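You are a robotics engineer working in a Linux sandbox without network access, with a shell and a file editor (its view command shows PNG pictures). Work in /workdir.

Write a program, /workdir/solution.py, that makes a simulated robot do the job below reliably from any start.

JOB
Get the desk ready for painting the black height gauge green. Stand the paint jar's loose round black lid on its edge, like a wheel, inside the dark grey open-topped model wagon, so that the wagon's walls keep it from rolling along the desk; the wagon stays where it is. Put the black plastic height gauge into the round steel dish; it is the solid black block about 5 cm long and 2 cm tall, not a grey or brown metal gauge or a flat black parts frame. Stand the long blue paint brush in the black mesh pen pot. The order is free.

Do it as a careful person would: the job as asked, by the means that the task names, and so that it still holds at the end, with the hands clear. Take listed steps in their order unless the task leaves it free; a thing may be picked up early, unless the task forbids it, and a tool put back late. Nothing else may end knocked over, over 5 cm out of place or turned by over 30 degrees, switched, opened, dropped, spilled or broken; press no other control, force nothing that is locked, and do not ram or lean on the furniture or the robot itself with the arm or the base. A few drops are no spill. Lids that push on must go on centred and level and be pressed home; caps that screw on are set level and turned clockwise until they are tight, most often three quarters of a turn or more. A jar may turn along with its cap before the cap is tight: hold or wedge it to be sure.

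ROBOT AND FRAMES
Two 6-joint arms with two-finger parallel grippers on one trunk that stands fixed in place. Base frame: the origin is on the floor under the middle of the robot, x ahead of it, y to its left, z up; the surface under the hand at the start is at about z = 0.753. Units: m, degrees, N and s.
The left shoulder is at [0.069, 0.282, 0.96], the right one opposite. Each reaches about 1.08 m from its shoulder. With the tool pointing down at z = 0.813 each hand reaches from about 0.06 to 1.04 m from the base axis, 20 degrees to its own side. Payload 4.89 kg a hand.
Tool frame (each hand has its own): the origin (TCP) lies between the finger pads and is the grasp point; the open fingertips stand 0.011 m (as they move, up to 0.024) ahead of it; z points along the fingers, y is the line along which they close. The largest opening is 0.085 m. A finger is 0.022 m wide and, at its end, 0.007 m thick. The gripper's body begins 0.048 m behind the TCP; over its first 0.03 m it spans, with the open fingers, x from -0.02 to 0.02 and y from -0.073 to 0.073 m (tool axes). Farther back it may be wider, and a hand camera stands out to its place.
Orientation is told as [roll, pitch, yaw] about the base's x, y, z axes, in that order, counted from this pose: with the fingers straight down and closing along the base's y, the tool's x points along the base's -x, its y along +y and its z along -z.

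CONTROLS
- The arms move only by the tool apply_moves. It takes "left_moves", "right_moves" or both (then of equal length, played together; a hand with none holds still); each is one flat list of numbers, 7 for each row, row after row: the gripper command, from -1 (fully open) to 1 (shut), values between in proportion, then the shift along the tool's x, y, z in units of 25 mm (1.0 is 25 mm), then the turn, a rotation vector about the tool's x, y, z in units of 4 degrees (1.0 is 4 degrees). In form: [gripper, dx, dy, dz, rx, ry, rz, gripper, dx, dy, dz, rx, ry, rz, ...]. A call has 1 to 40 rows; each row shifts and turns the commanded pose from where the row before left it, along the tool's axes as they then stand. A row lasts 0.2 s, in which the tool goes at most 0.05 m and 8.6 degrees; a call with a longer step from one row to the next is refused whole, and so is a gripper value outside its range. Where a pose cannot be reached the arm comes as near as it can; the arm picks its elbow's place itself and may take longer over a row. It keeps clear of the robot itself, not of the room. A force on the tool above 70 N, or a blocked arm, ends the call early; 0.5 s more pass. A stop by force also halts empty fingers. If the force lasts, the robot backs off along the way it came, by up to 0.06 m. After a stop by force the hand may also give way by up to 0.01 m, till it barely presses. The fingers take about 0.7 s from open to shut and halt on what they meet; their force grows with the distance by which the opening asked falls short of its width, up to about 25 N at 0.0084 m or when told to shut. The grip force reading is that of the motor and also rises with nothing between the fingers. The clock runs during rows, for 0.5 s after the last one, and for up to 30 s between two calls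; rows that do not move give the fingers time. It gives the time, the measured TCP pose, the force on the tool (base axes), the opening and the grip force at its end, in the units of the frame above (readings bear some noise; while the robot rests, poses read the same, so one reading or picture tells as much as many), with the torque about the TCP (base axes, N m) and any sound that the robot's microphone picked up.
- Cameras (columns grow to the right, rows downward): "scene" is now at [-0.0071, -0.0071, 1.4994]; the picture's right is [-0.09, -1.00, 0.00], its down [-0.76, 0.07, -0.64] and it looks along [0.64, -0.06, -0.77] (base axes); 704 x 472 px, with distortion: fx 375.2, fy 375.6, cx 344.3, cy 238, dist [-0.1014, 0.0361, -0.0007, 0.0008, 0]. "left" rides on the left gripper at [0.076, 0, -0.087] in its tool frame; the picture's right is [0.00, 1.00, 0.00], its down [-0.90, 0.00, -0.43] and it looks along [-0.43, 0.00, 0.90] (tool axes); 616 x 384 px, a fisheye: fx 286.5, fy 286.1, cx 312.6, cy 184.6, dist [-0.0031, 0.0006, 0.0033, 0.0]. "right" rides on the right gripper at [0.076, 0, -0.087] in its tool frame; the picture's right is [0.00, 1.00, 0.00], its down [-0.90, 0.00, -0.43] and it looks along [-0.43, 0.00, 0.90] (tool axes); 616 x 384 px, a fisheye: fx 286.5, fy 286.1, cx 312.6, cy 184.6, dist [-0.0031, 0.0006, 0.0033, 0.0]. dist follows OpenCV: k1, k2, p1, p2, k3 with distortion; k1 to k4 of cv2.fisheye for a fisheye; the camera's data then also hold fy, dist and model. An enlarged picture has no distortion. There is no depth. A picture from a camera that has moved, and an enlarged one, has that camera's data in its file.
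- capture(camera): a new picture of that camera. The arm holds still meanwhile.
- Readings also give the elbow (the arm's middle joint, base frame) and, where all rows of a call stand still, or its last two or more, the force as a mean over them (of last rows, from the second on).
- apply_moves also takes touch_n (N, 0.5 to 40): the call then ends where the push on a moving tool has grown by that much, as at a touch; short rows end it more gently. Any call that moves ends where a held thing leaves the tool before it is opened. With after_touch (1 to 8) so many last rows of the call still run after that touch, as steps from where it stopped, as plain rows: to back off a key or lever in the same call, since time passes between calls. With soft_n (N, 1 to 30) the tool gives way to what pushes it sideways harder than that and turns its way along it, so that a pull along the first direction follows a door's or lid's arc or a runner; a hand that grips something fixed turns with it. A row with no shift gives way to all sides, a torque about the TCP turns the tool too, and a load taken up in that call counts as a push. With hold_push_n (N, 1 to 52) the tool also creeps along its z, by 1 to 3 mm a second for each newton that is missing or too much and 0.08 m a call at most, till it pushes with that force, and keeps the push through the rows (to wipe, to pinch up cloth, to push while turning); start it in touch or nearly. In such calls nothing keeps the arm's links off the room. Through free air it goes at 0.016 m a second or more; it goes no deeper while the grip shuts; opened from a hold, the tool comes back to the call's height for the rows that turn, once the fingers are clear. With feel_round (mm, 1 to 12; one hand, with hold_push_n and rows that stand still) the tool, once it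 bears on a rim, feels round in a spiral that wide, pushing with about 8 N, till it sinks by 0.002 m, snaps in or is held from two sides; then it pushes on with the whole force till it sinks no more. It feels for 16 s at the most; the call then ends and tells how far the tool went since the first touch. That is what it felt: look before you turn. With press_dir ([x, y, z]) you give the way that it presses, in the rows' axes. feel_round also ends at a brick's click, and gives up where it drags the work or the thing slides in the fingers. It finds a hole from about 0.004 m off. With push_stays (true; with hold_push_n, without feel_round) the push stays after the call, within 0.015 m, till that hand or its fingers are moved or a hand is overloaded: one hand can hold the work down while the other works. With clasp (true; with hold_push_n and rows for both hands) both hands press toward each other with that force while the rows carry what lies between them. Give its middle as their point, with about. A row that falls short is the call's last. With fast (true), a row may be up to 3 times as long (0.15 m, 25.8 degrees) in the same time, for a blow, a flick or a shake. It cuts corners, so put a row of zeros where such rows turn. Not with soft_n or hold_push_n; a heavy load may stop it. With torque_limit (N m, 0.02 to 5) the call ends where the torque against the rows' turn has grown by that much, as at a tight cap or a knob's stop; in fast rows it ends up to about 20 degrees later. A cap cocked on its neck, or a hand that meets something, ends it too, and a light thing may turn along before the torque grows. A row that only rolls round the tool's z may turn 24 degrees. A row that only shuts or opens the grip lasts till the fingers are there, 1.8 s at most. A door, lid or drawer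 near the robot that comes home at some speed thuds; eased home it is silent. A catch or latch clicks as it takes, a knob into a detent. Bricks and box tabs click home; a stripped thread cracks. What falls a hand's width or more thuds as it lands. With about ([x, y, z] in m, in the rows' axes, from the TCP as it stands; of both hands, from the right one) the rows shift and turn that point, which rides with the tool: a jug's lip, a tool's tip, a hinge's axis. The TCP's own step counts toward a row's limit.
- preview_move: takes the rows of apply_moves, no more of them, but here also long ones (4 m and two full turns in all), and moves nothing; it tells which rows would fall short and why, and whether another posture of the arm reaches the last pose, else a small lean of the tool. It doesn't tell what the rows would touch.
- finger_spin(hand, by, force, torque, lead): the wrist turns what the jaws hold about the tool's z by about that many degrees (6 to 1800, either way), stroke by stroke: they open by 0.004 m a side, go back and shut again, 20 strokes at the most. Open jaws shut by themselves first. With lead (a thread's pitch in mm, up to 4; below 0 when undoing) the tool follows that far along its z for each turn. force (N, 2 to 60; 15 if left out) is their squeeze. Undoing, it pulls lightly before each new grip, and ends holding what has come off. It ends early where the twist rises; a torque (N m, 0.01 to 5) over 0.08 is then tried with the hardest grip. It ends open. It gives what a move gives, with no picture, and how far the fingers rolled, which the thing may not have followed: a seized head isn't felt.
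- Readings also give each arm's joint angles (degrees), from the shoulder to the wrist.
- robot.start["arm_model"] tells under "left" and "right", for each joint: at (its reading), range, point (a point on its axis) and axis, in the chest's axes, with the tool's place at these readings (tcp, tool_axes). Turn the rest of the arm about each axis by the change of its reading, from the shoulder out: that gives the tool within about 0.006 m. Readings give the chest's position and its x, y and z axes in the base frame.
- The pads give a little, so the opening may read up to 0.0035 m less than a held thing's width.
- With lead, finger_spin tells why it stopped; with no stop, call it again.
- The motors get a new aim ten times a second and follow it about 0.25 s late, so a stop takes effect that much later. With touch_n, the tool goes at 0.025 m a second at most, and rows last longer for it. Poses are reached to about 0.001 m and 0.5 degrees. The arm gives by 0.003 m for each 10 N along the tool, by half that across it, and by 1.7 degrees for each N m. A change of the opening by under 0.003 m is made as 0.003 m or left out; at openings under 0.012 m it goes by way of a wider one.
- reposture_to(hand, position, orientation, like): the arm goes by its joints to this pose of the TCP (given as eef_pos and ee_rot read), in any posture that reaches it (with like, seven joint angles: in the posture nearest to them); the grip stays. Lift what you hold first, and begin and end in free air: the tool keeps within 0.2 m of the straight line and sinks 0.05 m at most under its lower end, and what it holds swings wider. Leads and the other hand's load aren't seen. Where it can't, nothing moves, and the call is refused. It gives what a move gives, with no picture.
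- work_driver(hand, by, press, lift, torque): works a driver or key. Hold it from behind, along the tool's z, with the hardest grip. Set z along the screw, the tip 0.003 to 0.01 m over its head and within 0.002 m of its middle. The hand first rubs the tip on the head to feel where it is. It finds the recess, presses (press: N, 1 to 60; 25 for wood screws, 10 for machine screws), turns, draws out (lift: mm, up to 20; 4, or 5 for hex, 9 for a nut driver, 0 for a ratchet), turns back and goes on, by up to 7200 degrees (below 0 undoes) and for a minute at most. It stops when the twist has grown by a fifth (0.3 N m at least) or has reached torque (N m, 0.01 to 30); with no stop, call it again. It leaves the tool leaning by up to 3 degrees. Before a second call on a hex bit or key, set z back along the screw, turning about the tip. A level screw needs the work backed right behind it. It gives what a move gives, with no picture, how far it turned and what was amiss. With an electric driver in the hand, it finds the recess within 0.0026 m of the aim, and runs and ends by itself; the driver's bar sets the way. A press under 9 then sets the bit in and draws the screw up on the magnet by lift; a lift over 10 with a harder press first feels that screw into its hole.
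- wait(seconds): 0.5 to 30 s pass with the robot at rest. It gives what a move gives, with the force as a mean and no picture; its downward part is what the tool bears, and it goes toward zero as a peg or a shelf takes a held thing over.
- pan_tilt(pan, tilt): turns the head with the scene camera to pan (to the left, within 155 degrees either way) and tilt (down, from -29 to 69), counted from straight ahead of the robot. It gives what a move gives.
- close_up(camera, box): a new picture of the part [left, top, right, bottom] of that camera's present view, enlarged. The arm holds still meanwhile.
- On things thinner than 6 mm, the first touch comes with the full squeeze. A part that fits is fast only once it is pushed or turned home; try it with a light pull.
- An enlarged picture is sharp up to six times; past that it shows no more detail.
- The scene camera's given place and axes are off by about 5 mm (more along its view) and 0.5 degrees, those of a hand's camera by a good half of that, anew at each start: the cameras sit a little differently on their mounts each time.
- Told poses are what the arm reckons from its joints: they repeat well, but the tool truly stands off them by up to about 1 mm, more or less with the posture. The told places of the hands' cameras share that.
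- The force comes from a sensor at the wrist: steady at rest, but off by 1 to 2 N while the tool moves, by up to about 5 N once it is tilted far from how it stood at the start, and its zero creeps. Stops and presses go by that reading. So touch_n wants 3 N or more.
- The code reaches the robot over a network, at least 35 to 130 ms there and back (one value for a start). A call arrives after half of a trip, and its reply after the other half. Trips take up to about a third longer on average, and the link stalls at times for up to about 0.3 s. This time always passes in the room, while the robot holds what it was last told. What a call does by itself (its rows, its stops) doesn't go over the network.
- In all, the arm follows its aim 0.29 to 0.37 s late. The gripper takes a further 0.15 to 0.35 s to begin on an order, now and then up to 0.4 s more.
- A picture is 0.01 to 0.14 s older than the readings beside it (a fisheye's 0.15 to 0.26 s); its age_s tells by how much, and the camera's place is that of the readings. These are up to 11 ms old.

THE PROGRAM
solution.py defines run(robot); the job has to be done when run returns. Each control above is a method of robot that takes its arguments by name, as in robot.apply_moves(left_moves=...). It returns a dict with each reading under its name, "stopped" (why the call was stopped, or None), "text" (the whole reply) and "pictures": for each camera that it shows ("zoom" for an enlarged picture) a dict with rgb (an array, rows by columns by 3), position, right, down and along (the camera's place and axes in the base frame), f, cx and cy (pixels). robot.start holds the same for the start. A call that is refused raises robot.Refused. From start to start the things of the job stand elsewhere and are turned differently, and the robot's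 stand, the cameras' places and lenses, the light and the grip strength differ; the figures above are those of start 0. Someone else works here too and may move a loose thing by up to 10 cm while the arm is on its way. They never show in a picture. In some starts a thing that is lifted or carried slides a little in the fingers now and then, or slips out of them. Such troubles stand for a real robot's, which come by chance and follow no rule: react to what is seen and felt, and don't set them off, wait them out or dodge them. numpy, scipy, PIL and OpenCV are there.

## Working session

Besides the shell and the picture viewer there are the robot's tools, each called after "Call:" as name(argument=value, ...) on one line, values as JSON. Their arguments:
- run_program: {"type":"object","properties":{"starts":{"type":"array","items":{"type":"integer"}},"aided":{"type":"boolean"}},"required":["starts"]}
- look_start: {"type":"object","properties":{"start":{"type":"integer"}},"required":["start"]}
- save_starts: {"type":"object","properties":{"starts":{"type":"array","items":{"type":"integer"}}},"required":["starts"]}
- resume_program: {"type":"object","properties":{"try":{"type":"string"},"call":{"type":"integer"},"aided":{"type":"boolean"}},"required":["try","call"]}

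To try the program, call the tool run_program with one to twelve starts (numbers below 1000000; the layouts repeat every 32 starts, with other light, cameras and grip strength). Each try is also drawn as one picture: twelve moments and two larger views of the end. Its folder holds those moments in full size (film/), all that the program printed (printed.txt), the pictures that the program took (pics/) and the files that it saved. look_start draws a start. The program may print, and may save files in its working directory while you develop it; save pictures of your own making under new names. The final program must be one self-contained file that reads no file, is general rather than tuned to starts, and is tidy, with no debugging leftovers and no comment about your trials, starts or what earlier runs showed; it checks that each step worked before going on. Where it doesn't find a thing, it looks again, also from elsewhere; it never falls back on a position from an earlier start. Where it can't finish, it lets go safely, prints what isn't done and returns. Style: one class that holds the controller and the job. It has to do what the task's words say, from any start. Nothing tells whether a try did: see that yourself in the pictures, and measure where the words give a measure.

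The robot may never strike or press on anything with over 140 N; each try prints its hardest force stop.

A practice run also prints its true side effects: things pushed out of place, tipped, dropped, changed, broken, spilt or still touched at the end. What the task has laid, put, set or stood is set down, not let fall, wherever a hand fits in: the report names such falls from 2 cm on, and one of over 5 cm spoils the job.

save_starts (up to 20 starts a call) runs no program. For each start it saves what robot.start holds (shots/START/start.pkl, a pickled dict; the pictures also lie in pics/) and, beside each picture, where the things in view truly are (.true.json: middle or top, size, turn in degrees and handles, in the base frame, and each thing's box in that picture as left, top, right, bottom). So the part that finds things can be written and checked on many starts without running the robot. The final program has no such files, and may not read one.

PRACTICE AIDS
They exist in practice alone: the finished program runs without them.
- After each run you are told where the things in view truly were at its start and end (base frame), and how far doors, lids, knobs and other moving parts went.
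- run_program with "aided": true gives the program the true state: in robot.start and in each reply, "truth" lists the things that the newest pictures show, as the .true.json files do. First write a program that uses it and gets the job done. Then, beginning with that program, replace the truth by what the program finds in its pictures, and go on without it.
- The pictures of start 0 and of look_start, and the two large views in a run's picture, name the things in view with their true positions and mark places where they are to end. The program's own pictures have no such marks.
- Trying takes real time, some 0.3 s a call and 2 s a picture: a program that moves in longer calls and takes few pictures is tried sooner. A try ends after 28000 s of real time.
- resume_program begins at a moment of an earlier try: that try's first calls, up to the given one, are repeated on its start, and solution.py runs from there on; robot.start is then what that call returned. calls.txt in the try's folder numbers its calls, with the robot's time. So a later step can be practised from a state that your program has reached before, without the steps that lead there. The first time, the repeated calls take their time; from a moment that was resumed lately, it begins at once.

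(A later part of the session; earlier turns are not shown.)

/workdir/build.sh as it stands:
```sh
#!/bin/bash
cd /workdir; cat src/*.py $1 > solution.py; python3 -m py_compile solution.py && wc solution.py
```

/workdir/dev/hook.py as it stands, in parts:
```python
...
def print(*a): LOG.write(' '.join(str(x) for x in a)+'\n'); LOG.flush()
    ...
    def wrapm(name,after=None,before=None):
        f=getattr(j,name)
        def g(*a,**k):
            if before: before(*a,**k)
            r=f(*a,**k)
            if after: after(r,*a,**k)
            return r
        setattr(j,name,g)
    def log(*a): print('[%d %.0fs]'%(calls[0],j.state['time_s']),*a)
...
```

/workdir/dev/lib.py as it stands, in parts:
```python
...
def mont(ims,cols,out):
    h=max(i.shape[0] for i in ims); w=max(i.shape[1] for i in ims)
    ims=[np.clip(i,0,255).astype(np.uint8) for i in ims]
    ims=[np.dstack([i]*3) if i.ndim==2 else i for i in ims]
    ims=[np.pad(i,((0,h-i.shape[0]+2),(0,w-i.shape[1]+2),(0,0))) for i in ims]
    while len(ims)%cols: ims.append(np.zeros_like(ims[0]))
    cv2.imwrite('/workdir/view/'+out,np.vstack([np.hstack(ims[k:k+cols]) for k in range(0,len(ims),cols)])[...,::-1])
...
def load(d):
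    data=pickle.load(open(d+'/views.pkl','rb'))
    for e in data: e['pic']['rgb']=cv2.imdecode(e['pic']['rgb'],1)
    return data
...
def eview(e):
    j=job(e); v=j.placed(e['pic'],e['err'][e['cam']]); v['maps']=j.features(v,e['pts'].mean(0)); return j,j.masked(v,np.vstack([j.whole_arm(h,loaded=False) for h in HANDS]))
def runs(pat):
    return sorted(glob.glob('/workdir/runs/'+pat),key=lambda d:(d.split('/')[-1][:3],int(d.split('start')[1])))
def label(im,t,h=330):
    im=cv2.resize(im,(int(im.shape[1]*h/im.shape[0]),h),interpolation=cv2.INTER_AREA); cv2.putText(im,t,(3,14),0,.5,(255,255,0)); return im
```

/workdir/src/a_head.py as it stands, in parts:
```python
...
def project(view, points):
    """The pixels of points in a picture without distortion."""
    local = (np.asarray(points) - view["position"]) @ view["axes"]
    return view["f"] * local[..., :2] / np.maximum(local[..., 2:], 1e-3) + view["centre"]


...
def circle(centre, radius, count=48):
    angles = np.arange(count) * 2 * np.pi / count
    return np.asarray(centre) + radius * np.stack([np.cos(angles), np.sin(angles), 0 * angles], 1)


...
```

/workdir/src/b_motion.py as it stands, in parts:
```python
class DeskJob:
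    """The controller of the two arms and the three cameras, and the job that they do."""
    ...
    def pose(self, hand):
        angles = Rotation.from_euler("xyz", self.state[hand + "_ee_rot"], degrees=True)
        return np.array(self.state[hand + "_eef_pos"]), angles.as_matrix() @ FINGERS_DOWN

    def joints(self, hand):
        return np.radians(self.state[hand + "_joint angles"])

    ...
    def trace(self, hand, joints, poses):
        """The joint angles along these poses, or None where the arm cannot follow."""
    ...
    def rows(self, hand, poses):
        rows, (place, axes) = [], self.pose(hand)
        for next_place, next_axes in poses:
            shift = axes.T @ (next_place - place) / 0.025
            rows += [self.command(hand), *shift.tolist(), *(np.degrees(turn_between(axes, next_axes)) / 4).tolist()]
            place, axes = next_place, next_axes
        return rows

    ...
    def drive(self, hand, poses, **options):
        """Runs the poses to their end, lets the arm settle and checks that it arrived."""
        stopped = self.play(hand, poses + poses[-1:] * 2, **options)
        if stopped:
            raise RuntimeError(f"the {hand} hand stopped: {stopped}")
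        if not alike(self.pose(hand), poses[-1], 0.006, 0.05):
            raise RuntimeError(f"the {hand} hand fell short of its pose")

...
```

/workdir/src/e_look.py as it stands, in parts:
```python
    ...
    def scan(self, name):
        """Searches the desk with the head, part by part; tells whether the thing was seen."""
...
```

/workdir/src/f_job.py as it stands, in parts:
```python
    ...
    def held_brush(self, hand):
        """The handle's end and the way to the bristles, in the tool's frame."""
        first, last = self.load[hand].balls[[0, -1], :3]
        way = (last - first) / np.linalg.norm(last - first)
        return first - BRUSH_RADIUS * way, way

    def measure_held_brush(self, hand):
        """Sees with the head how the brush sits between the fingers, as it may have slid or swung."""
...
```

Call:
run_program(starts=[1,3,4,5,6,7], aided=true)

```text
start 1: the program ran to its end; ended at 800 s after 388 calls; force stops 0; side effects: none; picture: runs/008_start1/film.png
truly, at the start (base frame, m): green paint lid middle [0.382, 0.0, 0.755], turned -90.0 degrees; open wagon floor top [0.552, 0.168, 0.765], turned -1.0 degrees; black height gauge middle [0.822, -0.244, 0.763], turned -67.0 degrees; dish top [0.548, -0.388, 0.764], turned 46.0 degrees; art brush middle [0.44, 0.25, 0.755], turned 0.0 degrees; pen pot middle [0.448, 0.32, 0.799], turned -23.0 degrees; open wagon middle [0.552, 0.168, 0.767], turned -1.0 degrees; tweezers middle [0.703, 0.234, 0.757], turned -58.0 degrees; tweezers leg middle [0.705, 0.239, 0.757], turned to -0.0 degrees (shut 0.0, open 5.0); desk lamp head middle [0.966, 0.179, 1.17], turned to -0.0 degrees (shut -25.0, open 50.0); cross screwdriver middle [0.82, 0.41, 0.765], turned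 -4.0 degrees; green paint jar middle [0.436, 0.063, 0.77], turned -59.0 degrees; steel parts dish middle [0.548, -0.388, 0.771], turned 46.0 degrees; sprue offcut middle [0.562, -0.391, 0.765], turned 81.0 degrees; pencil middle [0.86, 0.375, 0.754], turned 1.0 degrees; blister pack middle [0.843, 0.119, 0.756], turned -96.0 degrees
truly, at the end (base frame, m): green paint lid middle [0.555, 0.169, 0.781], turned -1.0 degrees; open wagon floor top [0.552, 0.168, 0.765], turned -1.0 degrees; black height gauge middle [0.55, -0.418, 0.774], turned -1.0 degrees; dish top [0.548, -0.388, 0.764], turned 46.0 degrees; art brush middle [0.535, 0.009, 0.755], turned 90.0 degrees; pen pot middle [0.448, 0.32, 0.799], turned -23.0 degrees
truly, parts that move: tweezers leg turns from 0 (shut) to 5 (open) degrees: -0 at the start, -0 to -0 on the way, -0 at the end; desk lamp head turns from -25 (shut) to 50 (open) degrees: -0 at the start, -0 to -0 on the way, -0 at the end; keyboard forward arrow key slides from 0 (shut) to 4 (open) mm: -0 at the start, -0 to -0 on the way, -0 at the end; keyboard down arrow key slides from 0 (shut) to 4 (open) mm: -0 at the start, -0 to -0 on the way, -0 at the end; keyboard back arrow key slides from 0 (shut) to 4 (open) mm: -0 at the start, -0 to -0 on the way, -0 at the end; keyboard second ctrl key slides from 0 (shut) to 4 (open) mm: -0 at the start, -0 to -0 on the way, -0 at the end; keyboard up arrow key slides from 0 (shut) to 4 (open) mm: -0 at the start, -0 to -0 on the way, -0 at the end; keyboard menu key slides from 0 (shut) to 4 (open) mm: -0 at the start, -0 to -0 on the way, -0 at the end

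start 3: the program ran to its end; ended at 202 s after 127 calls; force stops 0; side effects: none; picture: runs/008_start3/film.png
truly, at the start (base frame, m): green paint lid middle [0.382, 0.0, 0.755], turned -90.0 degrees; open wagon floor top [0.497, 0.074, 0.765], turned 23.0 degrees; black height gauge middle [0.662, -0.202, 0.763], turned 107.0 degrees; dish top [0.485, -0.323, 0.764], turned -55.0 degrees; art brush middle [0.441, 0.188, 0.755], turned -25.0 degrees; pen pot middle [0.599, 0.448, 0.799], turned -29.0 degrees; tweezers middle [0.703, 0.234, 0.757], turned -58.0 degrees; tweezers leg middle [0.705, 0.239, 0.757], turned to -0.0 degrees (shut 0.0, open 5.0); green paint jar middle [0.555, -0.136, 0.77], turned 136.0 degrees; open wagon middle [0.497, 0.074, 0.767], turned 23.0 degrees; steel parts dish middle [0.485, -0.323, 0.771], turned -55.0 degrees; sprue offcut middle [0.48, -0.337, 0.765], turned -20.0 degrees; cross screwdriver middle [0.82, 0.41, 0.765], turned -4.0 degrees
truly, at the end (base frame, m): green paint lid middle [0.498, 0.075, 0.781], turned 24.0 degrees; open wagon floor top [0.497, 0.074, 0.765], turned 23.0 degrees; black height gauge middle [0.457, -0.317, 0.774], turned 76.0 degrees; dish top [0.485, -0.323, 0.764], turned -55.0 degrees; art brush middle [0.615, 0.422, 0.847], turned -52.0 degrees; pen pot middle [0.599, 0.448, 0.799], turned -29.0 degrees; sprue offcut middle [0.48, -0.337, 0.765], turned -20.0 degrees; steel parts dish middle [0.485, -0.323, 0.771], turned -55.0 degrees
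truly, parts that move: tweezers leg turns from 0 (shut) to 5 (open) degrees: -0 at the start, -0 to -0 on the way, -0 at the end; open wagon axle turns from 0 (shut) to 360 (open) degrees: 0 at the start, 0 to 0 on the way, 0 at the end; keyboard down arrow key slides from 0 (shut) to 4 (open) mm: -0 at the start, -0 to -0 on the way, -0 at the end; keyboard back arrow key slides from 0 (shut) to 4 (open) mm: -0 at the start, -0 to -0 on the way, -0 at the end; keyboard forward arrow key slides from 0 (shut) to 4 (open) mm: -0 at the start, -0 to -0 on the way, -0 at the end; keyboard second ctrl key slides from 0 (shut) to 4 (open) mm: -0 at the start, -0 to -0 on the way, -0 at the end; speed knob turns from 0 (shut) to 270 (open) degrees: 0 at the start, 0 to 0 on the way, 0 at the end; ink pad lid turns from 0 (shut) to 178 (open) degrees: 178 at the start, 178 to 178 on the way, 178 at the end

start 4: the program ran to its end; ended at 262 s after 193 calls; force stops 0; side effects: none; picture: runs/008_start4/film.png
truly, at the start (base frame, m): green paint lid middle [0.332, -0.05, 0.755], turned -90.0 degrees; open wagon floor top [0.462, -0.093, 0.765], turned -59.0 degrees; black height gauge middle [0.615, -0.205, 0.763], turned 62.0 degrees; dish top [0.503, -0.529, 0.764], turned -14.0 degrees; art brush middle [0.354, 0.354, 0.755], turned -72.0 degrees; pen pot middle [0.562, 0.433, 0.799], turned -13.0 degrees; open wagon middle [0.462, -0.093, 0.767], turned -59.0 degrees; steel parts dish middle [0.503, -0.529, 0.771], turned -14.0 degrees; desk lamp head middle [0.916, 0.129, 1.17], turned to -0.0 degrees (shut -25.0, open 50.0); tweezers middle [0.653, 0.184, 0.757], turned -58.0 degrees; model shunter middle [0.66, -0.585, 0.794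], turned -90.0 degrees; green paint jar middle [0.564, -0.03, 0.77], turned 126.0 degrees; tweezers leg middle [0.655, 0.189, 0.757], turned to -0.0 degrees (shut 0.0, open 5.0); zip bag middle [0.763, -0.152, 0.754], its own corners [[0.736, -0.129, 0.753], [0.744, -0.181, 0.754], [0.789, -0.174, 0.754], [0.782, -0.122, 0.753]], 100% lying open; leaflet bag middle [0.782, -0.169, 0.753], its own corners [[0.742, -0.127, 0.753], [0.737, -0.205, 0.753], [0.821, -0.21, 0.753], [0.826, -0.132, 0.753]], 100% lying open
truly, at the end (base frame, m): green paint lid middle [0.461, -0.092, 0.781], turned 120.0 degrees; open wagon floor top [0.462, -0.093, 0.765], turned -59.0 degrees; black height gauge middle [0.526, -0.514, 0.774], turned 120.0 degrees; dish top [0.503, -0.529, 0.764], turned -14.0 degrees; art brush middle [0.579, 0.409, 0.847], turned -52.0 degrees; pen pot middle [0.562, 0.433, 0.799], turned -13.0 degrees
truly, parts that move: desk lamp head turns from -25 (shut) to 50 (open) degrees: -0 at the start, -0 to -0 on the way, -0 at the end; tweezers leg turns from 0 (shut) to 5 (open) degrees: -0 at the start, -0 to -0 on the way, -0 at the end; keyboard menu key slides from 0 (shut) to 4 (open) mm: -0 at the start, -0 to -0 on the way, -0 at the end; keyboard back arrow key slides from 0 (shut) to 4 (open) mm: -0 at the start, -0 to -0 on the way, -0 at the end; keyboard second ctrl key slides from 0 (shut) to 4 (open) mm: -0 at the start, -0 to -0 on the way, -0 at the end; keyboard down arrow key slides from 0 (shut) to 4 (open) mm: -0 at the start, -0 to -0 on the way, -0 at the end; speed knob turns from 0 (shut) to 270 (open) degrees: 0 at the start, 0 to 0 on the way, 0 at the end; direction slider slides from 0 (shut) to 18 (open) mm: 18 at the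 start, 18 to 18 on the way, 18 at the end

start 5: the program ran to its end; ended at 201 s after 118 calls; force stops 0; side effects: none; picture: runs/008_start5/film.png
truly, at the start (base frame, m): green paint lid middle [0.382, 0.0, 0.755], turned -90.0 degrees; open wagon floor top [0.451, 0.251, 0.765], turned 40.0 degrees; black height gauge middle [0.772, -0.2, 0.763], turned 101.0 degrees; dish top [0.502, -0.324, 0.764], turned 132.0 degrees; art brush middle [0.434, 0.357, 0.755], turned -22.0 degrees; pen pot middle [0.582, 0.272, 0.799], turned -95.0 degrees; open wagon middle [0.451, 0.251, 0.767], turned 40.0 degrees; sprue offcut middle [0.506, -0.31, 0.765], turned 167.0 degrees; green paint jar middle [0.599, 0.062, 0.77], turned -51.0 degrees; steel parts dish middle [0.502, -0.324, 0.771], turned 132.0 degrees; tweezers middle [0.703, 0.234, 0.757], turned -58.0 degrees; tweezers leg middle [0.705, 0.239, 0.757], turned to -0.0 degrees (shut 0.0, open 5.0); studded height gauge middle [0.766, -0.016, 0.759], turned -82.0 degrees; scratched height gauge middle [0.745, 0.019, 0.759], turned 180.0 degrees; zip bag middle [0.813, -0.102, 0.754], its own corners [[0.786, -0.079, 0.753], [0.794, -0.131, 0.754], [0.839, -0.124, 0.754], [0.832, -0.073, 0.753]], 100% lying open; grey height gauge middle [0.786, 0.026, 0.76], turned -53.0 degrees
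truly, at the end (base frame, m): green paint lid middle [0.452, 0.25, 0.781], turned 45.0 degrees; open wagon floor top [0.451, 0.251, 0.765], turned 40.0 degrees; black height gauge middle [0.473, -0.318, 0.774], turned 75.0 degrees; dish top [0.502, -0.324, 0.764], turned 132.0 degrees; art brush middle [0.607, 0.255, 0.847], turned -37.0 degrees; pen pot middle [0.582, 0.272, 0.799], turned -95.0 degrees
truly, parts that move: tweezers leg turns from 0 (shut) to 5 (open) degrees: -0 at the start, -0 to -0 on the way, -0 at the end; keyboard back arrow key slides from 0 (shut) to 4 (open) mm: -0 at the start, -0 to -0 on the way, -0 at the end; keyboard down arrow key slides from 0 (shut) to 4 (open) mm: -0 at the start, -0 to -0 on the way, -0 at the end; keyboard second ctrl key slides from 0 (shut) to 4 (open) mm: -0 at the start, -0 to -0 on the way, -0 at the end; keyboard forward arrow key slides from 0 (shut) to 4 (open) mm: -0 at the start, -0 to -0 on the way, -0 at the end; keyboard menu key slides from 0 (shut) to 4 (open) mm: -0 at the start, -0 to -0 on the way, -0 at the end; keyboard fn key slides from 0 (shut) to 4 (open) mm: -0 at the start, -0 to -0 on the way, -0 at the end; keyboard up arrow key slides from 0 (shut) to 4 (open) mm: -0 at the start, -0 to -0 on the way, -0 at the end

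start 6: the program ran to its end; ended at 259 s after 155 calls; force stops 0; side effects: none; picture: runs/008_start6/film.png
truly, at the start (base frame, m): green paint lid middle [0.382, 0.0, 0.755], turned -90.0 degrees; open wagon floor top [0.554, 0.02, 0.765], turned 83.0 degrees; black height gauge middle [0.686, -0.135, 0.763], turned 149.0 degrees; dish top [0.455, -0.469, 0.764], turned 95.0 degrees; art brush middle [0.439, 0.121, 0.755], turned -4.0 degrees; pen pot middle [0.54, 0.461, 0.799], turned -139.0 degrees; green paint jar middle [0.46, 0.045, 0.77], turned -134.0 degrees; open wagon middle [0.554, 0.02, 0.767], turned 83.0 degrees; tweezers middle [0.703, 0.234, 0.757], turned -58.0 degrees; tweezers leg middle [0.705, 0.239, 0.757], turned to -0.0 degrees (shut 0.0, open 5.0); scratched height gauge middle [0.745, 0.019, 0.759], turned 180.0 degrees; desk lamp head middle [0.966, 0.179, 1.17], turned to -0.0 degrees (shut -25.0, open 50.0); grey height gauge middle [0.786, 0.026, 0.76], turned -53.0 degrees
truly, at the end (base frame, m): green paint lid middle [0.556, 0.023, 0.781], turned 84.0 degrees; open wagon floor top [0.554, 0.02, 0.765], turned 83.0 degrees; black height gauge middle [0.476, -0.491, 0.774], turned -135.0 degrees; dish top [0.455, -0.469, 0.764], turned 95.0 degrees; art brush middle [0.559, 0.438, 0.846], turned -49.0 degrees; pen pot middle [0.54, 0.461, 0.799], turned -139.0 degrees; sprue offcut middle [0.466, -0.46, 0.765], turned 130.0 degrees; steel parts dish middle [0.455, -0.469, 0.771], turned 95.0 degrees
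truly, parts that move: tweezers leg turns from 0 (shut) to 5 (open) degrees: -0 at the start, -0 to -0 on the way, -0 at the end; desk lamp head turns from -25 (shut) to 50 (open) degrees: -0 at the start, -0 to -0 on the way, -0 at the end; keyboard fn key slides from 0 (shut) to 4 (open) mm: -0 at the start, -0 to -0 on the way, -0 at the end; keyboard menu key slides from 0 (shut) to 4 (open) mm: -0 at the start, -0 to -0 on the way, -0 at the end; keyboard second ctrl key slides from 0 (shut) to 4 (open) mm: -0 at the start, -0 to -0 on the way, -0 at the end; keyboard back arrow key slides from 0 (shut) to 4 (open) mm: -0 at the start, -0 to -0 on the way, -0 at the end; keyboard down arrow key slides from 0 (shut) to 4 (open) mm: -0 at the start, -0 to -0 on the way, -0 at the end; keyboard forward arrow key slides from 0 (shut) to 4 (open) mm: -0 at the start, -0 to -0 on the way, -0 at the end

start 7: the program ran to its end; ended at 219 s after 150 calls; force stops 0; side effects: none; picture: runs/008_start7/film.png
truly, at the start (base frame, m): green paint lid middle [0.432, 0.05, 0.755], turned -90.0 degrees; open wagon floor top [0.613, 0.12, 0.765], turned -172.0 degrees; black height gauge middle [0.774, -0.186, 0.763], turned 34.0 degrees; dish top [0.499, -0.392, 0.764], turned -55.0 degrees; art brush middle [0.512, 0.13, 0.755], turned -86.0 degrees; pen pot middle [0.625, 0.413, 0.799], turned -25.0 degrees; green paint jar middle [0.468, -0.143, 0.77], turned -43.0 degrees; steel parts dish middle [0.499, -0.392, 0.771], turned -55.0 degrees; sprue offcut middle [0.494, -0.406, 0.765], turned -20.0 degrees; model shunter middle [0.76, -0.485, 0.794], turned -90.0 degrees; open wagon middle [0.613, 0.12, 0.767], turned -172.0 degrees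; zip bag middle [0.863, -0.052, 0.754], its own corners [[0.836, -0.029, 0.753], [0.844, -0.081, 0.754], [0.889, -0.074, 0.754], [0.882, -0.023, 0.753]], 100% lying open; leaflet bag middle [0.882, -0.069, 0.753], its own corners [[0.842, -0.027, 0.753], [0.837, -0.105, 0.753], [0.921, -0.11, 0.753], [0.926, -0.033, 0.753]], 100% lying open
truly, at the end (base frame, m): green paint lid middle [0.615, 0.119, 0.781], turned 13.0 degrees; open wagon floor top [0.613, 0.12, 0.765], turned -172.0 degrees; black height gauge middle [0.468, -0.384, 0.774], turned 75.0 degrees; dish top [0.499, -0.392, 0.764], turned -55.0 degrees; art brush middle [0.648, 0.395, 0.847], turned -32.0 degrees; pen pot middle [0.625, 0.413, 0.799], turned -25.0 degrees; steel parts dish middle [0.499, -0.392, 0.771], turned -55.0 degrees
truly, parts that move: tweezers leg turns from 0 (shut) to 5 (open) degrees: -0 at the start, -0 to -0 on the way, -0 at the end; keyboard second ctrl key slides from 0 (shut) to 4 (open) mm: -0 at the start, -0 to -0 on the way, -0 at the end; keyboard back arrow key slides from 0 (shut) to 4 (open) mm: -0 at the start, -0 to -0 on the way, -0 at the end; keyboard menu key slides from 0 (shut) to 4 (open) mm: -0 at the start, -0 to -0 on the way, -0 at the end; keyboard down arrow key slides from 0 (shut) to 4 (open) mm: -0 at the start, -0 to -0 on the way, -0 at the end; keyboard fn key slides from 0 (shut) to 4 (open) mm: -0 at the start, -0 to -0 on the way, -0 at the end; keyboard forward arrow key slides from 0 (shut) to 4 (open) mm: -0 at the start, -0 to -0 on the way, -0 at the end; keyboard second alt key slides from 0 (shut) to 4 (open) mm: -0 at the start, -0 to -0 on the way, -0 at the end
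```

```bash
cd /workdir && cat > dev/lg.sh <<'EOF'
#!/bin/bash
# lg.sh run [all]  : brief logs
for d in $(ls -d /workdir/runs/$1* | sort -t t -k3 -n); do echo "== $(basename $d)"; 
if [ "$2" = all ]; then cut -c1-200 $d/log.txt; else grep -E "${2:-Setback|~|!|WRONG|None|False|ASIDE|SWEEP|Not done|Trace|Error|end cpu}" $d/log.txt | cut -c1-200; fi; done
EOF
chmod +x dev/lg.sh; dev/lg.sh 008 "Setback|~|!|WRONG|None|False|ASIDE|SWEEP|Not done|Trace|Error|end cpu|shut|preclose|held"
```

```text
== 008_start1
[42 57s] preclose lid 0.85 0.8
[43 60s] shut right 0.0318
[50 78s] shut left 0.0107
   ~ slid 59 stow_lid>release>grip wheel [ 0.  0. 29.] -> [-4.  1. 29.] op 0.0252
[79 121s] preclose gauge 0.51 1.2
[80 123s] shut right 0.0196
[90 145s] see scene gauge 0.78 (0.538 -0.410 4) err -12.1 +7.9 +5 WRONG
[102 159s] preclose brush 1.07 2.0
[103 161s] shut left 0.0067
Setback: the brush lies too tight to be gripped near its bristles.
[106 166s] ASIDE left
[124 202s] preclose brush 0.92 3.6
[125 204s] shut left 0.0092
Setback: row 1 steps farther than a row can; nothing moved.
[130 218s] ASIDE left
[148 256s] preclose brush 0.92 0.8
[149 258s] shut left 0.0092
   ~ slid 151 _run_code>stow_brush>travel brush [-24.  -0.  20.] -> [-24.   1.  24.] op 0.0092
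Setback: the left hand fell short of its pose.
[154 273s] ASIDE left
   ~ slid 157 put_aside>set_down>feel brush [-23.   1.  24.] -> [-23.  -0.  20.] op 0.0092
[172 310s] preclose brush 0.94 0.7
[173 311s] shut left 0.0092
Setback: row 1 steps farther than a row can; nothing moved.
[178 325s] ASIDE left
[196 363s] preclose brush 0.95 1.1
[197 365s] shut left 0.0092
Setback: the left hand fell short of its pose.
[202 380s] ASIDE left
[220 419s] preclose brush 0.94 1.7
[221 420s] shut left 0.0092
Setback: the left hand fell short of its pose.
[226 436s] ASIDE left
   ~ slid 227 stand_back>put_aside>travel brush [-23.   1.  20.] -> [-19.  -1.  20.] op 0.0092
[234 460s] see scene gauge 0.77 (0.535 -0.410 1) err -15.1 +8.1 +2 WRONG
[235 460s] check brush scene False
[237 463s] check brush left False
[250 480s] preclose brush 0.95 1.1
[251 482s] shut left 0.0092
Setback: the left hand fell short of its pose.
[256 498s] ASIDE left
[274 534s] preclose brush 0.91 1.8
[275 536s] shut left 0.0092
Setback: row 1 steps farther than a row can; nothing moved.
[280 550s] ASIDE left
[298 588s] preclose brush 0.91 1.3
[299 589s] shut left 0.0092
Setback: the left hand fell short of its pose.
[304 604s] ASIDE left
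[322 643s] preclose brush 0.94 0.3
[323 645s] shut left 0.0092
Setback: the left hand fell short of its pose.
[328 660s] ASIDE left
[346 699s] preclose brush 0.91 1.1
[347 700s] shut left 0.0092
Setback: the left hand fell short of its pose.
[352 715s] ASIDE left
[370 754s] preclose brush 0.93 0.9
[371 756s] shut left 0.0092
Setback: the left hand fell short of its pose.
[376 771s] ASIDE left
[384 793s] see scene gauge 0.77 (0.535 -0.410 2) err -14.8 +8.1 +3 WRONG
[385 793s] check brush scene False
[387 797s] check brush left False
Not done: the brush is not in the pot.
[388 800s] end cpu 46 [([0.555, 0.169, 0.781], 90), ([0.55, -0.418, 0.774], 0), ([0.535, 0.009, 0.755], 0)]
== 008_start3
[7 5s] see scene pot 1.04 (0.598 0.436 0) err -1.2 -12.0 +0 WRONG
[42 57s] preclose lid 0.56 1.2
[43 59s] shut right 0.032
[50 76s] shut left 0.0112
[79 120s] preclose gauge 0.49 6.8
[80 122s] shut right 0.0192
[103 163s] preclose brush 0.88 0.9
[104 165s] shut left 0.0092
   ~ slid 106 _run_code>stow_brush>travel brush [-24.   0.  20.] -> [-22.   1.  23.] op 0.0092
[107 174s] held [-0.137  0.     0.041] [ 0.99   0.    -0.143]
[110 176s] held [-0.156  0.     0.042] [ 0.991  0.    -0.133]
[113 178s] held [-0.134  0.     0.041] [ 0.989  0.    -0.145]
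[116 180s] held [-0.135  0.     0.041] [ 0.989  0.    -0.147]
   ~ slid 120 stow_brush>set_down>feel brush [-21.   0.  23.] -> [-41.   2.  38.] op 0.0
   ! stopped 120 stow_brush>set_down>feel stopped in row 15 (left hand): the held thing left the tool; the comma [[0.605, 0.4392, 0.8996]] t 190.8
[127 201s] end cpu 20 [([0.498, 0.075, 0.781], 90), ([0.457, -0.317, 0.774], 0), ([0.615, 0.422, 0.847], 54)]
== 008_start4
[55 64s] preclose lid 0.86 1.3
[56 66s] shut left 0.032
[63 82s] shut right 0.0108
   ~ truth 101 pick>line_up>travel black height gauge [0.615, -0.205, 0.763] -> [0.624, -0.263, 0.763] 64.0 0
[102 125s] see right gauge None 
Setback: the gauge is not where the head saw it.
[134 152s] preclose gauge 0.60 6.0
[135 154s] shut right 0.0196
   ~ slid 137 stow_gauge>line_up>travel gauge [-2.  1. 15.] -> [-2. -3. 15.] op 0.014
   ~ slid 142 stow_gauge>release>grip gauge [-2. -3. 16.] -> [-2.  3. 17.] op 0.026
[158 194s] preclose brush 0.94 0.2
[159 196s] shut left 0.0092
   ~ slid 161 _run_code>stow_brush>travel brush [-22.   0.  20.] -> [-77.  31. 170.] op 0.0
   ! stopped 161 _run_code>stow_brush>travel stopped in row 13 (left hand): the held thing left the tool; the comma [[0.4435, 0.3451, 0.9439]] t 201.3
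Setback: the left hand stopped: stopped in row 13 (left hand): the held thing left the tool; the commanded pose is now the measured one.
[178 228s] preclose brush 0.91 0.7
[179 230s] shut left 0.0092
[182 237s] held [-0.137  0.     0.026] [ 1.     0.    -0.016]
   ~ slid 187 stow_brush>release>grip brush [-21.  -0.  20.] -> [-35.  -2.  31.] op 0.034
[193 260s] end cpu 39 [([0.461, -0.092, 0.781], 90), ([0.526, -0.514, 0.774], 0), ([0.579, 0.409, 0.847], 57)]
== 008_start5
[43 60s] preclose lid 0.92 2.7
[44 62s] shut right 0.0321
[51 79s] shut left 0.0108
[80 123s] preclose gauge 0.46 10.3
[81 125s] shut right 0.0197
[103 166s] preclose brush 0.93 2.2
[104 168s] shut left 0.0092
[107 177s] held [-0.138  0.     0.021] [ 1.     0.    -0.017]
   ~ slid 112 stow_brush>release>grip brush [-21.  -1.  19.] -> [-35.  -3.  32.] op 0.0343
[118 200s] end cpu 18 [([0.452, 0.25, 0.781], 93), ([0.473, -0.318, 0.774], 0), ([0.607, 0.255, 0.847], 54)]
== 008_start6
[7 5s] see scene pot 1.00 (0.531 0.471 0) err -9.0 +10.5 +0 WRONG
[41 54s] preclose lid 0.92 0.9
[42 57s] shut right 0.0319
[49 74s] shut left 0.0108
   ~ slid 58 stow_lid>release>grip wheel [ 0.  0. 25.] -> [-4. -0. 25.] op 0.0249
   ~ truth 73 pick>line_up>travel black height gauge [0.686, -0.135, 0.763] -> [0.671, -0.183, 0.763] 149.0 0
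[74 110s] see right gauge None 
Setback: the gauge is not where the head saw it.
[92 131s] preclose gauge 0.68 2.2
[93 132s] shut right 0.0192
[115 172s] preclose brush 0.74 2.9
[116 173s] shut left 0.0072
Setback: row 1 steps farther than a row can; nothing moved.
[121 186s] ASIDE left
[139 219s] preclose brush 0.88 2.1
[140 220s] shut left 0.0091
[144 235s] held [-0.136  0.     0.021] [ 1.     0.    -0.022]
   ~ slid 149 stow_brush>release>grip brush [-22.  -0.  20.] -> [-37.  -1.  31.] op 0.0336
[155 257s] end cpu 22 [([0.556, 0.023, 0.781], 90), ([0.476, -0.491, 0.774], 0), ([0.559, 0.438, 0.846], 53)]
== 008_start7
[58 68s] preclose lid 0.87 1.2
[59 71s] shut right 0.032
[66 88s] shut left 0.0109
[109 140s] preclose gauge 0.74 3.6
[110 142s] shut right 0.0191
   ~ slid 112 stow_gauge>line_up>travel gauge [-1. -1. 13.] -> [ 0. -3.  9.] op 0.0139
   ~ slid 117 stow_gauge>release>grip gauge [ 1. -3.  9.] -> [ 1.  2. 14.] op 0.0257
[132 181s] preclose brush 0.82 6.1
[133 183s] shut left 0.0089
[136 192s] held [-0.156  0.     0.038] [ 0.994  0.    -0.108]
[139 194s] held [-0.156  0.     0.038] [ 0.992  0.    -0.123]
   ~ slid 144 stow_brush>release>grip brush [-43.  -0.  23.] -> [-56.  -3.  35.] op 0.034
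[150 217s] end cpu 25 [([0.615, 0.119, 0.781], 93), ([0.468, -0.384, 0.774], 0), ([0.648, 0.395, 0.847], 54)]
```

```bash
cd /workdir && sed -n 125,130p runs/008_start1/calls.txt | cut -c1-400; sed -n 149,154p runs/008_start1/calls.txt | cut -c1-400; ls runs/008_start1/pics | sed -n 1,10p; ls runs/008_start1/pics | wc -l; python3 -c "
import pickle
s=pickle.load(open('shots/1/start.pkl','rb'))
print(s['arm_model']['left'])"
```

```text
125 204.1 s apply_moves
126 206.2 s apply_moves
127 214.8 s apply_moves
128 216.4 s wait
129 218.1 s apply_moves
130 226.4 s apply_moves
149 260.0 s apply_moves
150 269.0 s apply_moves
151 269.9 s apply_moves
152 271.4 s wait
153 273.1 s apply_moves
154 280.0 s apply_moves
000_left.json
000_left.png
000_right.json
000_right.png
000_scene.json
000_scene.png
003_zoom.json
003_zoom.png
004_zoom.json
004_zoom.png
276
{'at': [1.93, 8.63, 0.0, 88.26, 96.92, 90.0, 1.9], 'range': [[-170.0, 170.0], [-95.0, 112.0], [0.0, 0.0], [2.0, 164.0], [-66.0, 273.0], [-170.0, 170.0], [-175.0, 175.0]], 'point': [[0.06, 0.42, 0.0], [0.0553, 0.2821, 0.0], [0.0553, 0.2821, 0.0], [0.1235, 0.4108, 0.4202], [0.5125, 0.3977, 0.3732], [0.5082, 0.2708, 0.3732], [0.6082, 0.2674, 0.2732]], 'axis': [[0.0, 0.0, -1.0], [0.0337, 0.9994, 0.0], [0.0, 0.0, 0.0], [0.0337, 0.9994, 0.0], [-0.0337, -0.9994, 0.0], [0.9994, -0.0337, 0.0006], [-0.0006, 0.0, 1.0]], 'slides': [False, False, False, False, False, False, False], 'tcp': [0.6083, 0.2674, 0.1312], 'tool_axes': [[-1.0, 0.0007, -0.0006], [0.0007, 1.0, 0.0], [0.0006, 0.0, -1.0]]}
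```

View /workdir/runs/008_start1/film.png

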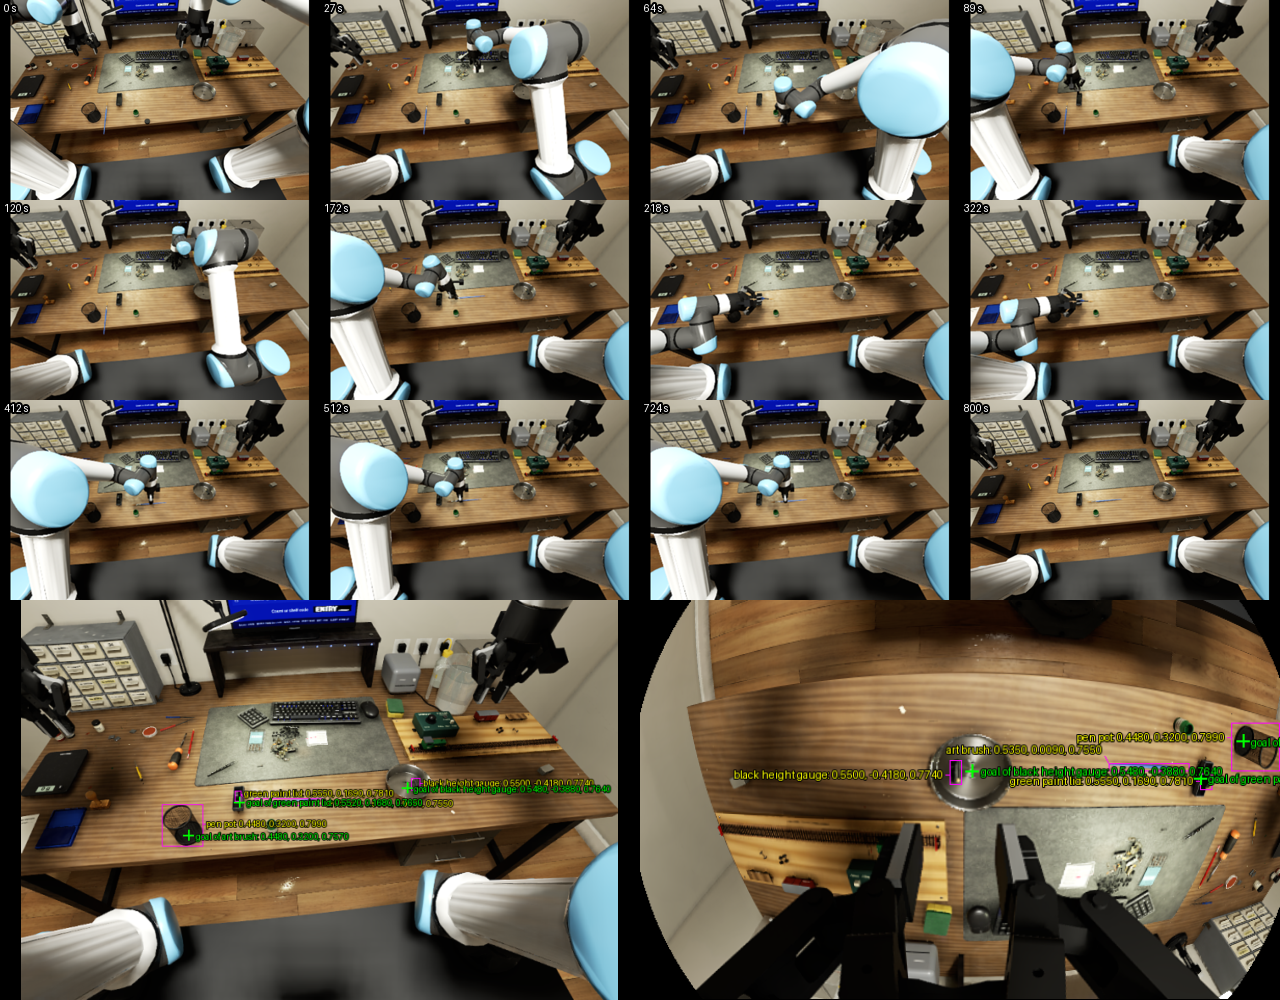

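```bash
cd /workdir && cat > dev/x_prev.py <<'EOF'
class Done(Exception): pass
def extra(j,log,wrapm,T):
    def b(hand,poses,**k):
        if j.load[hand] and j.load[hand].name=='brush' and len(poses)>25:
            tr=j.trace(hand,j.joints(hand),poses)
            for p,q in list(zip(poses,tr))[::3]: log(np.round(p[0],3),np.round(np.degrees(q)))
            sub=poses[::2]+poses[-1:]
            r=j.robot.preview_move(**{hand+'_moves':j.rows(hand,sub)})
            log('PREVIEW',len(sub),{k:v for k,v in r.items() if k not in('truth','pictures')})
            j.state=j.robot.apply_moves(**{hand+'_moves':j.rows(hand,poses[:40])})
            log(j.state['text'])
            raise Done()
    wrapm('drive',before=b)
    j.stowed={'lid','gauge'}
    j.survey=lambda: [j.scan(n) for n in ('wagon','pot','dish','jar','brush')]
    old=j.drive
    def d(hand,poses,**k):
        if j.load[hand] and j.load[hand].name=='brush' and any('put_aside'==f.name for f in traceback.extract_stack()): return DeskJob.drive(j,hand,poses,**k)
        return old(hand,poses,**k)
    j.drive=d
EOF
./build.sh "dev/hook.py dev/x_prev.py"
```

```text
 1287  8104 71044 solution.py
```

Call:
run_program(starts=[1], aided=true)

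```text
start 1: the program ran to its end; ended at 129 s after 78 calls; force stops 0; side effects: paint brush is still touched; picture: runs/009_start1/film.png
truly, at the start (base frame, m): green paint lid middle [0.382, 0.0, 0.755], turned -90.0 degrees; open wagon floor top [0.552, 0.168, 0.765], turned -1.0 degrees; black height gauge middle [0.822, -0.244, 0.763], turned -67.0 degrees; dish top [0.548, -0.388, 0.764], turned 46.0 degrees; art brush middle [0.44, 0.25, 0.755], turned 0.0 degrees; pen pot middle [0.448, 0.32, 0.799], turned -23.0 degrees; open wagon middle [0.552, 0.168, 0.767], turned -1.0 degrees; tweezers middle [0.703, 0.234, 0.757], turned -58.0 degrees; tweezers leg middle [0.705, 0.239, 0.757], turned to -0.0 degrees (shut 0.0, open 5.0); desk lamp head middle [0.966, 0.179, 1.17], turned to -0.0 degrees (shut -25.0, open 50.0); cross screwdriver middle [0.82, 0.41, 0.765], turned -4.0 degrees; green paint jar middle [0.436, 0.063, 0.77], turned -59.0 degrees; steel parts dish middle [0.548, -0.388, 0.771], turned 46.0 degrees; sprue offcut middle [0.562, -0.391, 0.765], turned 81.0 degrees; pencil middle [0.86, 0.375, 0.754], turned 1.0 degrees; blister pack middle [0.843, 0.119, 0.756], turned -96.0 degrees
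truly, at the end (base frame, m): green paint lid middle [0.382, 0.0, 0.755], turned -90.0 degrees; open wagon floor top [0.552, 0.168, 0.765], turned -1.0 degrees; black height gauge middle [0.822, -0.244, 0.763], turned -67.0 degrees; dish top [0.548, -0.388, 0.764], turned 46.0 degrees; art brush middle [0.421, 0.126, 0.946], turned -134.0 degrees; pen pot middle [0.448, 0.32, 0.799], turned -23.0 degrees; green paint jar middle [0.436, 0.063, 0.77], turned -59.0 degrees; open wagon middle [0.552, 0.168, 0.767], turned -1.0 degrees; tweezers middle [0.703, 0.234, 0.757], turned -58.0 degrees; tweezers leg middle [0.705, 0.239, 0.757], turned to -0.0 degrees (shut 0.0, open 5.0); scratched height gauge middle [0.745, 0.019, 0.759], turned 180.0 degrees; studded height gauge middle [0.766, -0.016, 0.759], turned -82.0 degrees
truly, parts that move: tweezers leg turns from 0 (shut) to 5 (open) degrees: -0 at the start, -0 to -0 on the way, -0 at the end; desk lamp head turns from -25 (shut) to 50 (open) degrees: -0 at the start, -0 to -0 on the way, -0 at the end
```

```bash
cd /workdir && tail -n 62 runs/009_start1/log.txt | cut -c1-1200
```

```text
[76 120s] [0.347 0.02  0.868] [ 32.  12.   0. 144. 187.  78.  45.]
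[76 120s] [0.35  0.027 0.883] [ 29.  11.   0. 147. 195.  74.  59.]
[76 120s] [0.358 0.042 0.904] [ 25.   9.   0. 150. 200.  70.  71.]
[76 120s] [0.371 0.065 0.929] [ 17.   6.   0. 153. 203.  62.  82.]
[76 120s] [0.387 0.099 0.955] [  6.   1.   0. 157. 201.  52.  91.]
[76 120s] [0.404 0.144 0.98 ] [ -8.  -8.   0. 160. 192.  39.  95.]
[76 120s] [0.422 0.198 1.001] [-24. -20.   0. 160. 164.  26.  89.]
[76 120s] [0.44  0.259 1.014] [-39. -30.   0. 155. 115.  19.  68.]
[76 120s] [0.454 0.314 1.019] [-48. -24.   0. 146.  81.  18.  47.]
[77 120s] PREVIEW 26 {'stopped': None, 'text': "left hand would fall short: row 21, 22, 23, 24, 25, 26 (row 21: the arm would meet the robot's body; short by 0.035 m and 9.0 degrees; another posture of the arm reaches the last pose)", 'left hand would fall short': "row 21, 22, 23, 24, 25, 26 (row 21: the arm would meet the robot's body; short by 0.035 m and 9.0 degrees; another posture of the arm reaches the last pose)"}
   ~ slid 78 travel>d>b brush [-24.   1.  24.] -> [-22.   1.  28.] op 0.0092
[78 129s] time_s: 128.8
left_eef_pos: [0.3987, 0.13, 0.974]
left_ee_rot: [-50.6, 36.4, 61.8]
left_force: [-1.1, 0.4, -0.4]
left_moment: [-0.11, -0.11, 0.08]
left_opening: 0.0092
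left_grasp_force: 23.4
left_joint angles: [-3.4, -4.8, 0.0, 159.0, 196.2, 43.4, 94.8]
left_elbow: [0.025, 0.411, 1.384]
left hand out of reach, approached as far as the arm can: row 40 (row 40: the arm would meet the robot's body; short by 0.015 m and 4.0 degrees)
right_eef_pos: [0.4192, -0.4013, 1.1982]
right_ee_rot: [0.0, -0.3, 0.1]
right_force: [0.0, -0.6, -0.5]
right_moment: [0.07, 0.01, -0.01]
right_opening: 0.0851
right_grasp_force: 0.0
right_joint angles: [-19.0, -20.8, 0.0, 98.7, 78.2, 89.9, -19.1]
right_elbow: [-0.08, -0.3641, 1.3572]
left joints allow a turn about the tool's z of: [270.0, -80.0]
chest position: [-0.0001, -0.0002, 0.9602]
chest axes: [[1.0, 0.0, 0.0], [0.0, 1.0, 0.0], [0.0, 0.0, 1.0]]
head pan, tilt: [-6.4, 53.5]
Traceback (most recent call last):
  File "solution.py", line 1264, in run
    try: j.run()
         ~~~~~^^
  File "solution.py", line 1184, in run
    self.persist(self.stow, name)
    ~~~~~~~~~~~~^^^^^^^^^^^^^^^^^
  File "solution.py", line 1155, in persist
    step(*arguments)
    ~~~~^^^^^^^^^^^^
  File "solution.py", line 1170, in stow
    getattr(self, "stow_" + name)()
    ~~~~~~~~~~~~~~~~~~~~~~~~~~~~~^^
  File "solution.py", line 1136, in stow_brush
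    self.travel(hand, shifted(seat, height), about=self.held_brush(hand)[0])
    ~~~~~~~~~~~^^^^^^^^^^^^^^^^^^^^^^^^^^^^^^^^^^^^^^^^^^^^^^^^^^^^^^^^^^^^^
  File "solution.py", line 376, in travel
    self.drive(hand, route[0])
    ~~~~~~~~~~^^^^^^^^^^^^^^^^
  File "solution.py", line 1286, in d
    return old(hand,poses,**k)
  File "solution.py", line 1235, in g
    if before: before(*a,**k)
               ~~~~~~^^^^^^^^
  File "solution.py", line 1279, in b
    raise Done()
<run_path>.Done

[78 129s] end cpu 14 [([0.382, 0.0, 0.755], 0), ([0.822, -0.244, 0.763], 0), ([0.421, 0.126, 0.946], 70)]
```

```bash
cd /workdir && dev/lg.sh 007 "!|~|shut|held" | cut -c1-130 | awk '{printf "%s%s", ($1=="==")?"\n":" | ", $0}' | sed 's/stopped in row/r/g; s/the held thing left the tool; the commanded pose is now the measured one/SLIP/g; s/the held thing left the tool; the commanded pose is now the[a-z ]*/SLIP/g; s/\[[0-9]* [0-9]*s\] //g; s/shut right/R/g; s/shut left/L/g; s/black height gauge/gauge/g'
```

```text
== 007_start1 | R 0.0318 | L 0.0107 | R 0.0166 |    ! stopped 81 r 14 (right hand): SLIP | Trying again: the right hand stopped: r 14 (right hand): SLIP| L 0.0052 |    ! stopped 150 r 8 (left hand): SLIP | Trying again: the left hand stopped: r 8 (left hand): SLIP| L 0.0052 |    ! stopped 172 r 8 (left hand): SLIP | Trying again: the left hand stopped: r 8 (left hand): SLIP| L 0.0063 | L 0.0078 | held [-0.173  0.     0.024] [ 1.     0.    -0.021]
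== 007_start2 | R 0.032 | L 0.0108 |    ~ truth gauge [0.801, -0.231, 0.763] -> [0.729, -0.219, 0.763] 116.0 0 | R 0.0 | R 0.0156 |    ! stopped 99 r 8 (right hand): SLIP | Trying again: the right hand stopped: r 8 (right hand): SLIP| R 0.016 |    ! stopped 122 r 6 (right hand): SLIP | Trying again: the right hand stopped: r 6 (right hand): SLIP| R 0.016 | L 0.0092 | held [-0.139  0.     0.024] [ 0.999  0.    -0.039]
== 007_start3 | R 0.032 | L 0.0112 |    ~ truth gauge [0.662, -0.202, 0.763] -> [0.691, -0.248, 0.763] 102.0 0 | R 0.0196 | L 0.0092 | held [-0.136  0.     0.025] [ 1.     0.    -0.023]
== 007_start4 |    ~ truth gauge [0.615, -0.205, 0.763] -> [0.684, -0.215, 0.763] 59.0 0 | R 0.0 | R 0.016 |    ! stopped 227 r 5 (right hand): SLIP | Trying again: the right hand stopped: r 5 (right hand): SLIP| R 0.0164 | L 0.0092 | held [-0.135  0.     0.027] [ 1.     0.    -0.026]
== 007_start5 | R 0.0321 | L 0.0108 | R 0.0157 | L 0.0092 | held [0.032 0.    0.02 ] [-1.  0.  0.] |    ~ truth art brush [0.47, 0.098, 0.755] -> [0.496, 0.01, 0.755] 85.0 0 | L 0.0092 | held [0.033 0.    0.021] [-1.     0.     0.014] | L 0.0089 | held [ 0.037  0.    -0.005] [-0.989  0.     0.147]
== 007_start6 | R 0.0319 | L 0.0108 | R 0.0141 | L 0.0072 |     ~~~~~^^ |     ~~~~^^ |     self.travel(hand, shifted(goal, height), about=self.held_brush(hand)[0]) |     ~~~~~~~~~~~^^^^^^^^^^^^^^^^^^^^^^^^^^^^^^^^^^^^^^^^^^^^^^^^^^^^^^^^^^^^^ |     ~~~~~~~~~~^^^^^^^^^^^^^^^^ |                  ~~~~~~~~~~~~~~~~~~~~~~^^^^^^^^^^^^^^^^^^^^^^^^^^^^^^^^^^^^^^^^^^^^^^^^^^^^^^^^^^^^^^^^^^^^^^^^^^ |                    ~^^^^^ |            ~~~~~~~~~~~~^^
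== 007_start7 | R 0.032 | L 0.0109 | R 0.0165 |    ! stopped 109 r 7 (right hand): SLIP | Trying again: the right hand stopped: r 7 (right hand): SLIP| L 0.0092 | held [0.026 0.    0.023] [-1.    0.    0.01] | L 0.0092 | held [-0.137  0.     0.027] [ 0.999  0.    -0.033]
== 007_start8 | R 0.032 | L 0.0108 | R 0.0168 | L 0.0092 | held [-0.137  0.     0.022] [ 1.     0.    -0.013]
== 007_start9 | R 0.032 | L 0.0113 | R 0.016 |    ! stopped 79 r 10 (right hand): SLIP | Trying again: the right hand stopped: r 10 (right hand): SLIP| R 0.0164 | L 0.0094 | held [-0.133  0.     0.026] [ 1.     0.    -0.017]
== 007_start10 | L 0.032 | R 0.0109 | R 0.016 | L 0.0092 | held [-0.136  0.     0.021] [ 1.     0.    -0.013]
```

```bash
cd /workdir/dev && cat > t_hb.py <<'EOF'
from lib import *
ims=[]
for d in runs(sys.argv[1]):
    k=0
    for e in load(d):
        if 'measure_held_brush' in e['stack'] and k<2:
            k+=1
            j,v=eview(e); h='left' if j.load['left'] else 'right'
            j.view=lambda *a: v
            j.measure_held_brush(h); end,way=j.held_brush(h); p,R=j.pose(h)
            t=e['truth']['art brush']; loc=(np.array(t['centre'])-p)@R
            print(d[-10:],e['call'],np.round(end+way*0.1125,4),np.round(loc,4),np.round(way,3))
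            im=v['rgb'].copy(); b=np.dstack([np.nan_to_num(v['maps']['blue'],nan=.5)*255]*3).astype(np.uint8)
            for s in (0,0.166,0.225):
                u=project(v,p+R@(end+way*s)).astype(int)
                for i in (im,b): cv2.circle(i,tuple(int(x) for x in u),6,(255,0,0),1)
            ims+=[label(im,d[-8:],420),label(b,'',420)]
mont(ims[:12],6,'b.png')
EOF
python3 t_hb.py '008_start[357]'
```

```text
008_start3 107 [-0.0424  0.      0.0274] [-0.0221  0.0007  0.0235] [ 0.991  0.    -0.132]
008_start3 110 [-0.0428  0.      0.0274] [-0.022   0.0006  0.0234] [ 0.991  0.    -0.136]
008_start5 107 [-0.026  0.     0.021] [-0.0213 -0.0004  0.0194] [ 1.     0.    -0.005]
008_start7 136 [-0.0442  0.      0.026 ] [-0.043  -0.      0.0232] [ 0.994  0.    -0.108]
008_start7 139 [-0.044   0.      0.0242] [-0.0435  0.0002  0.0227] [ 0.992  0.    -0.123]
```

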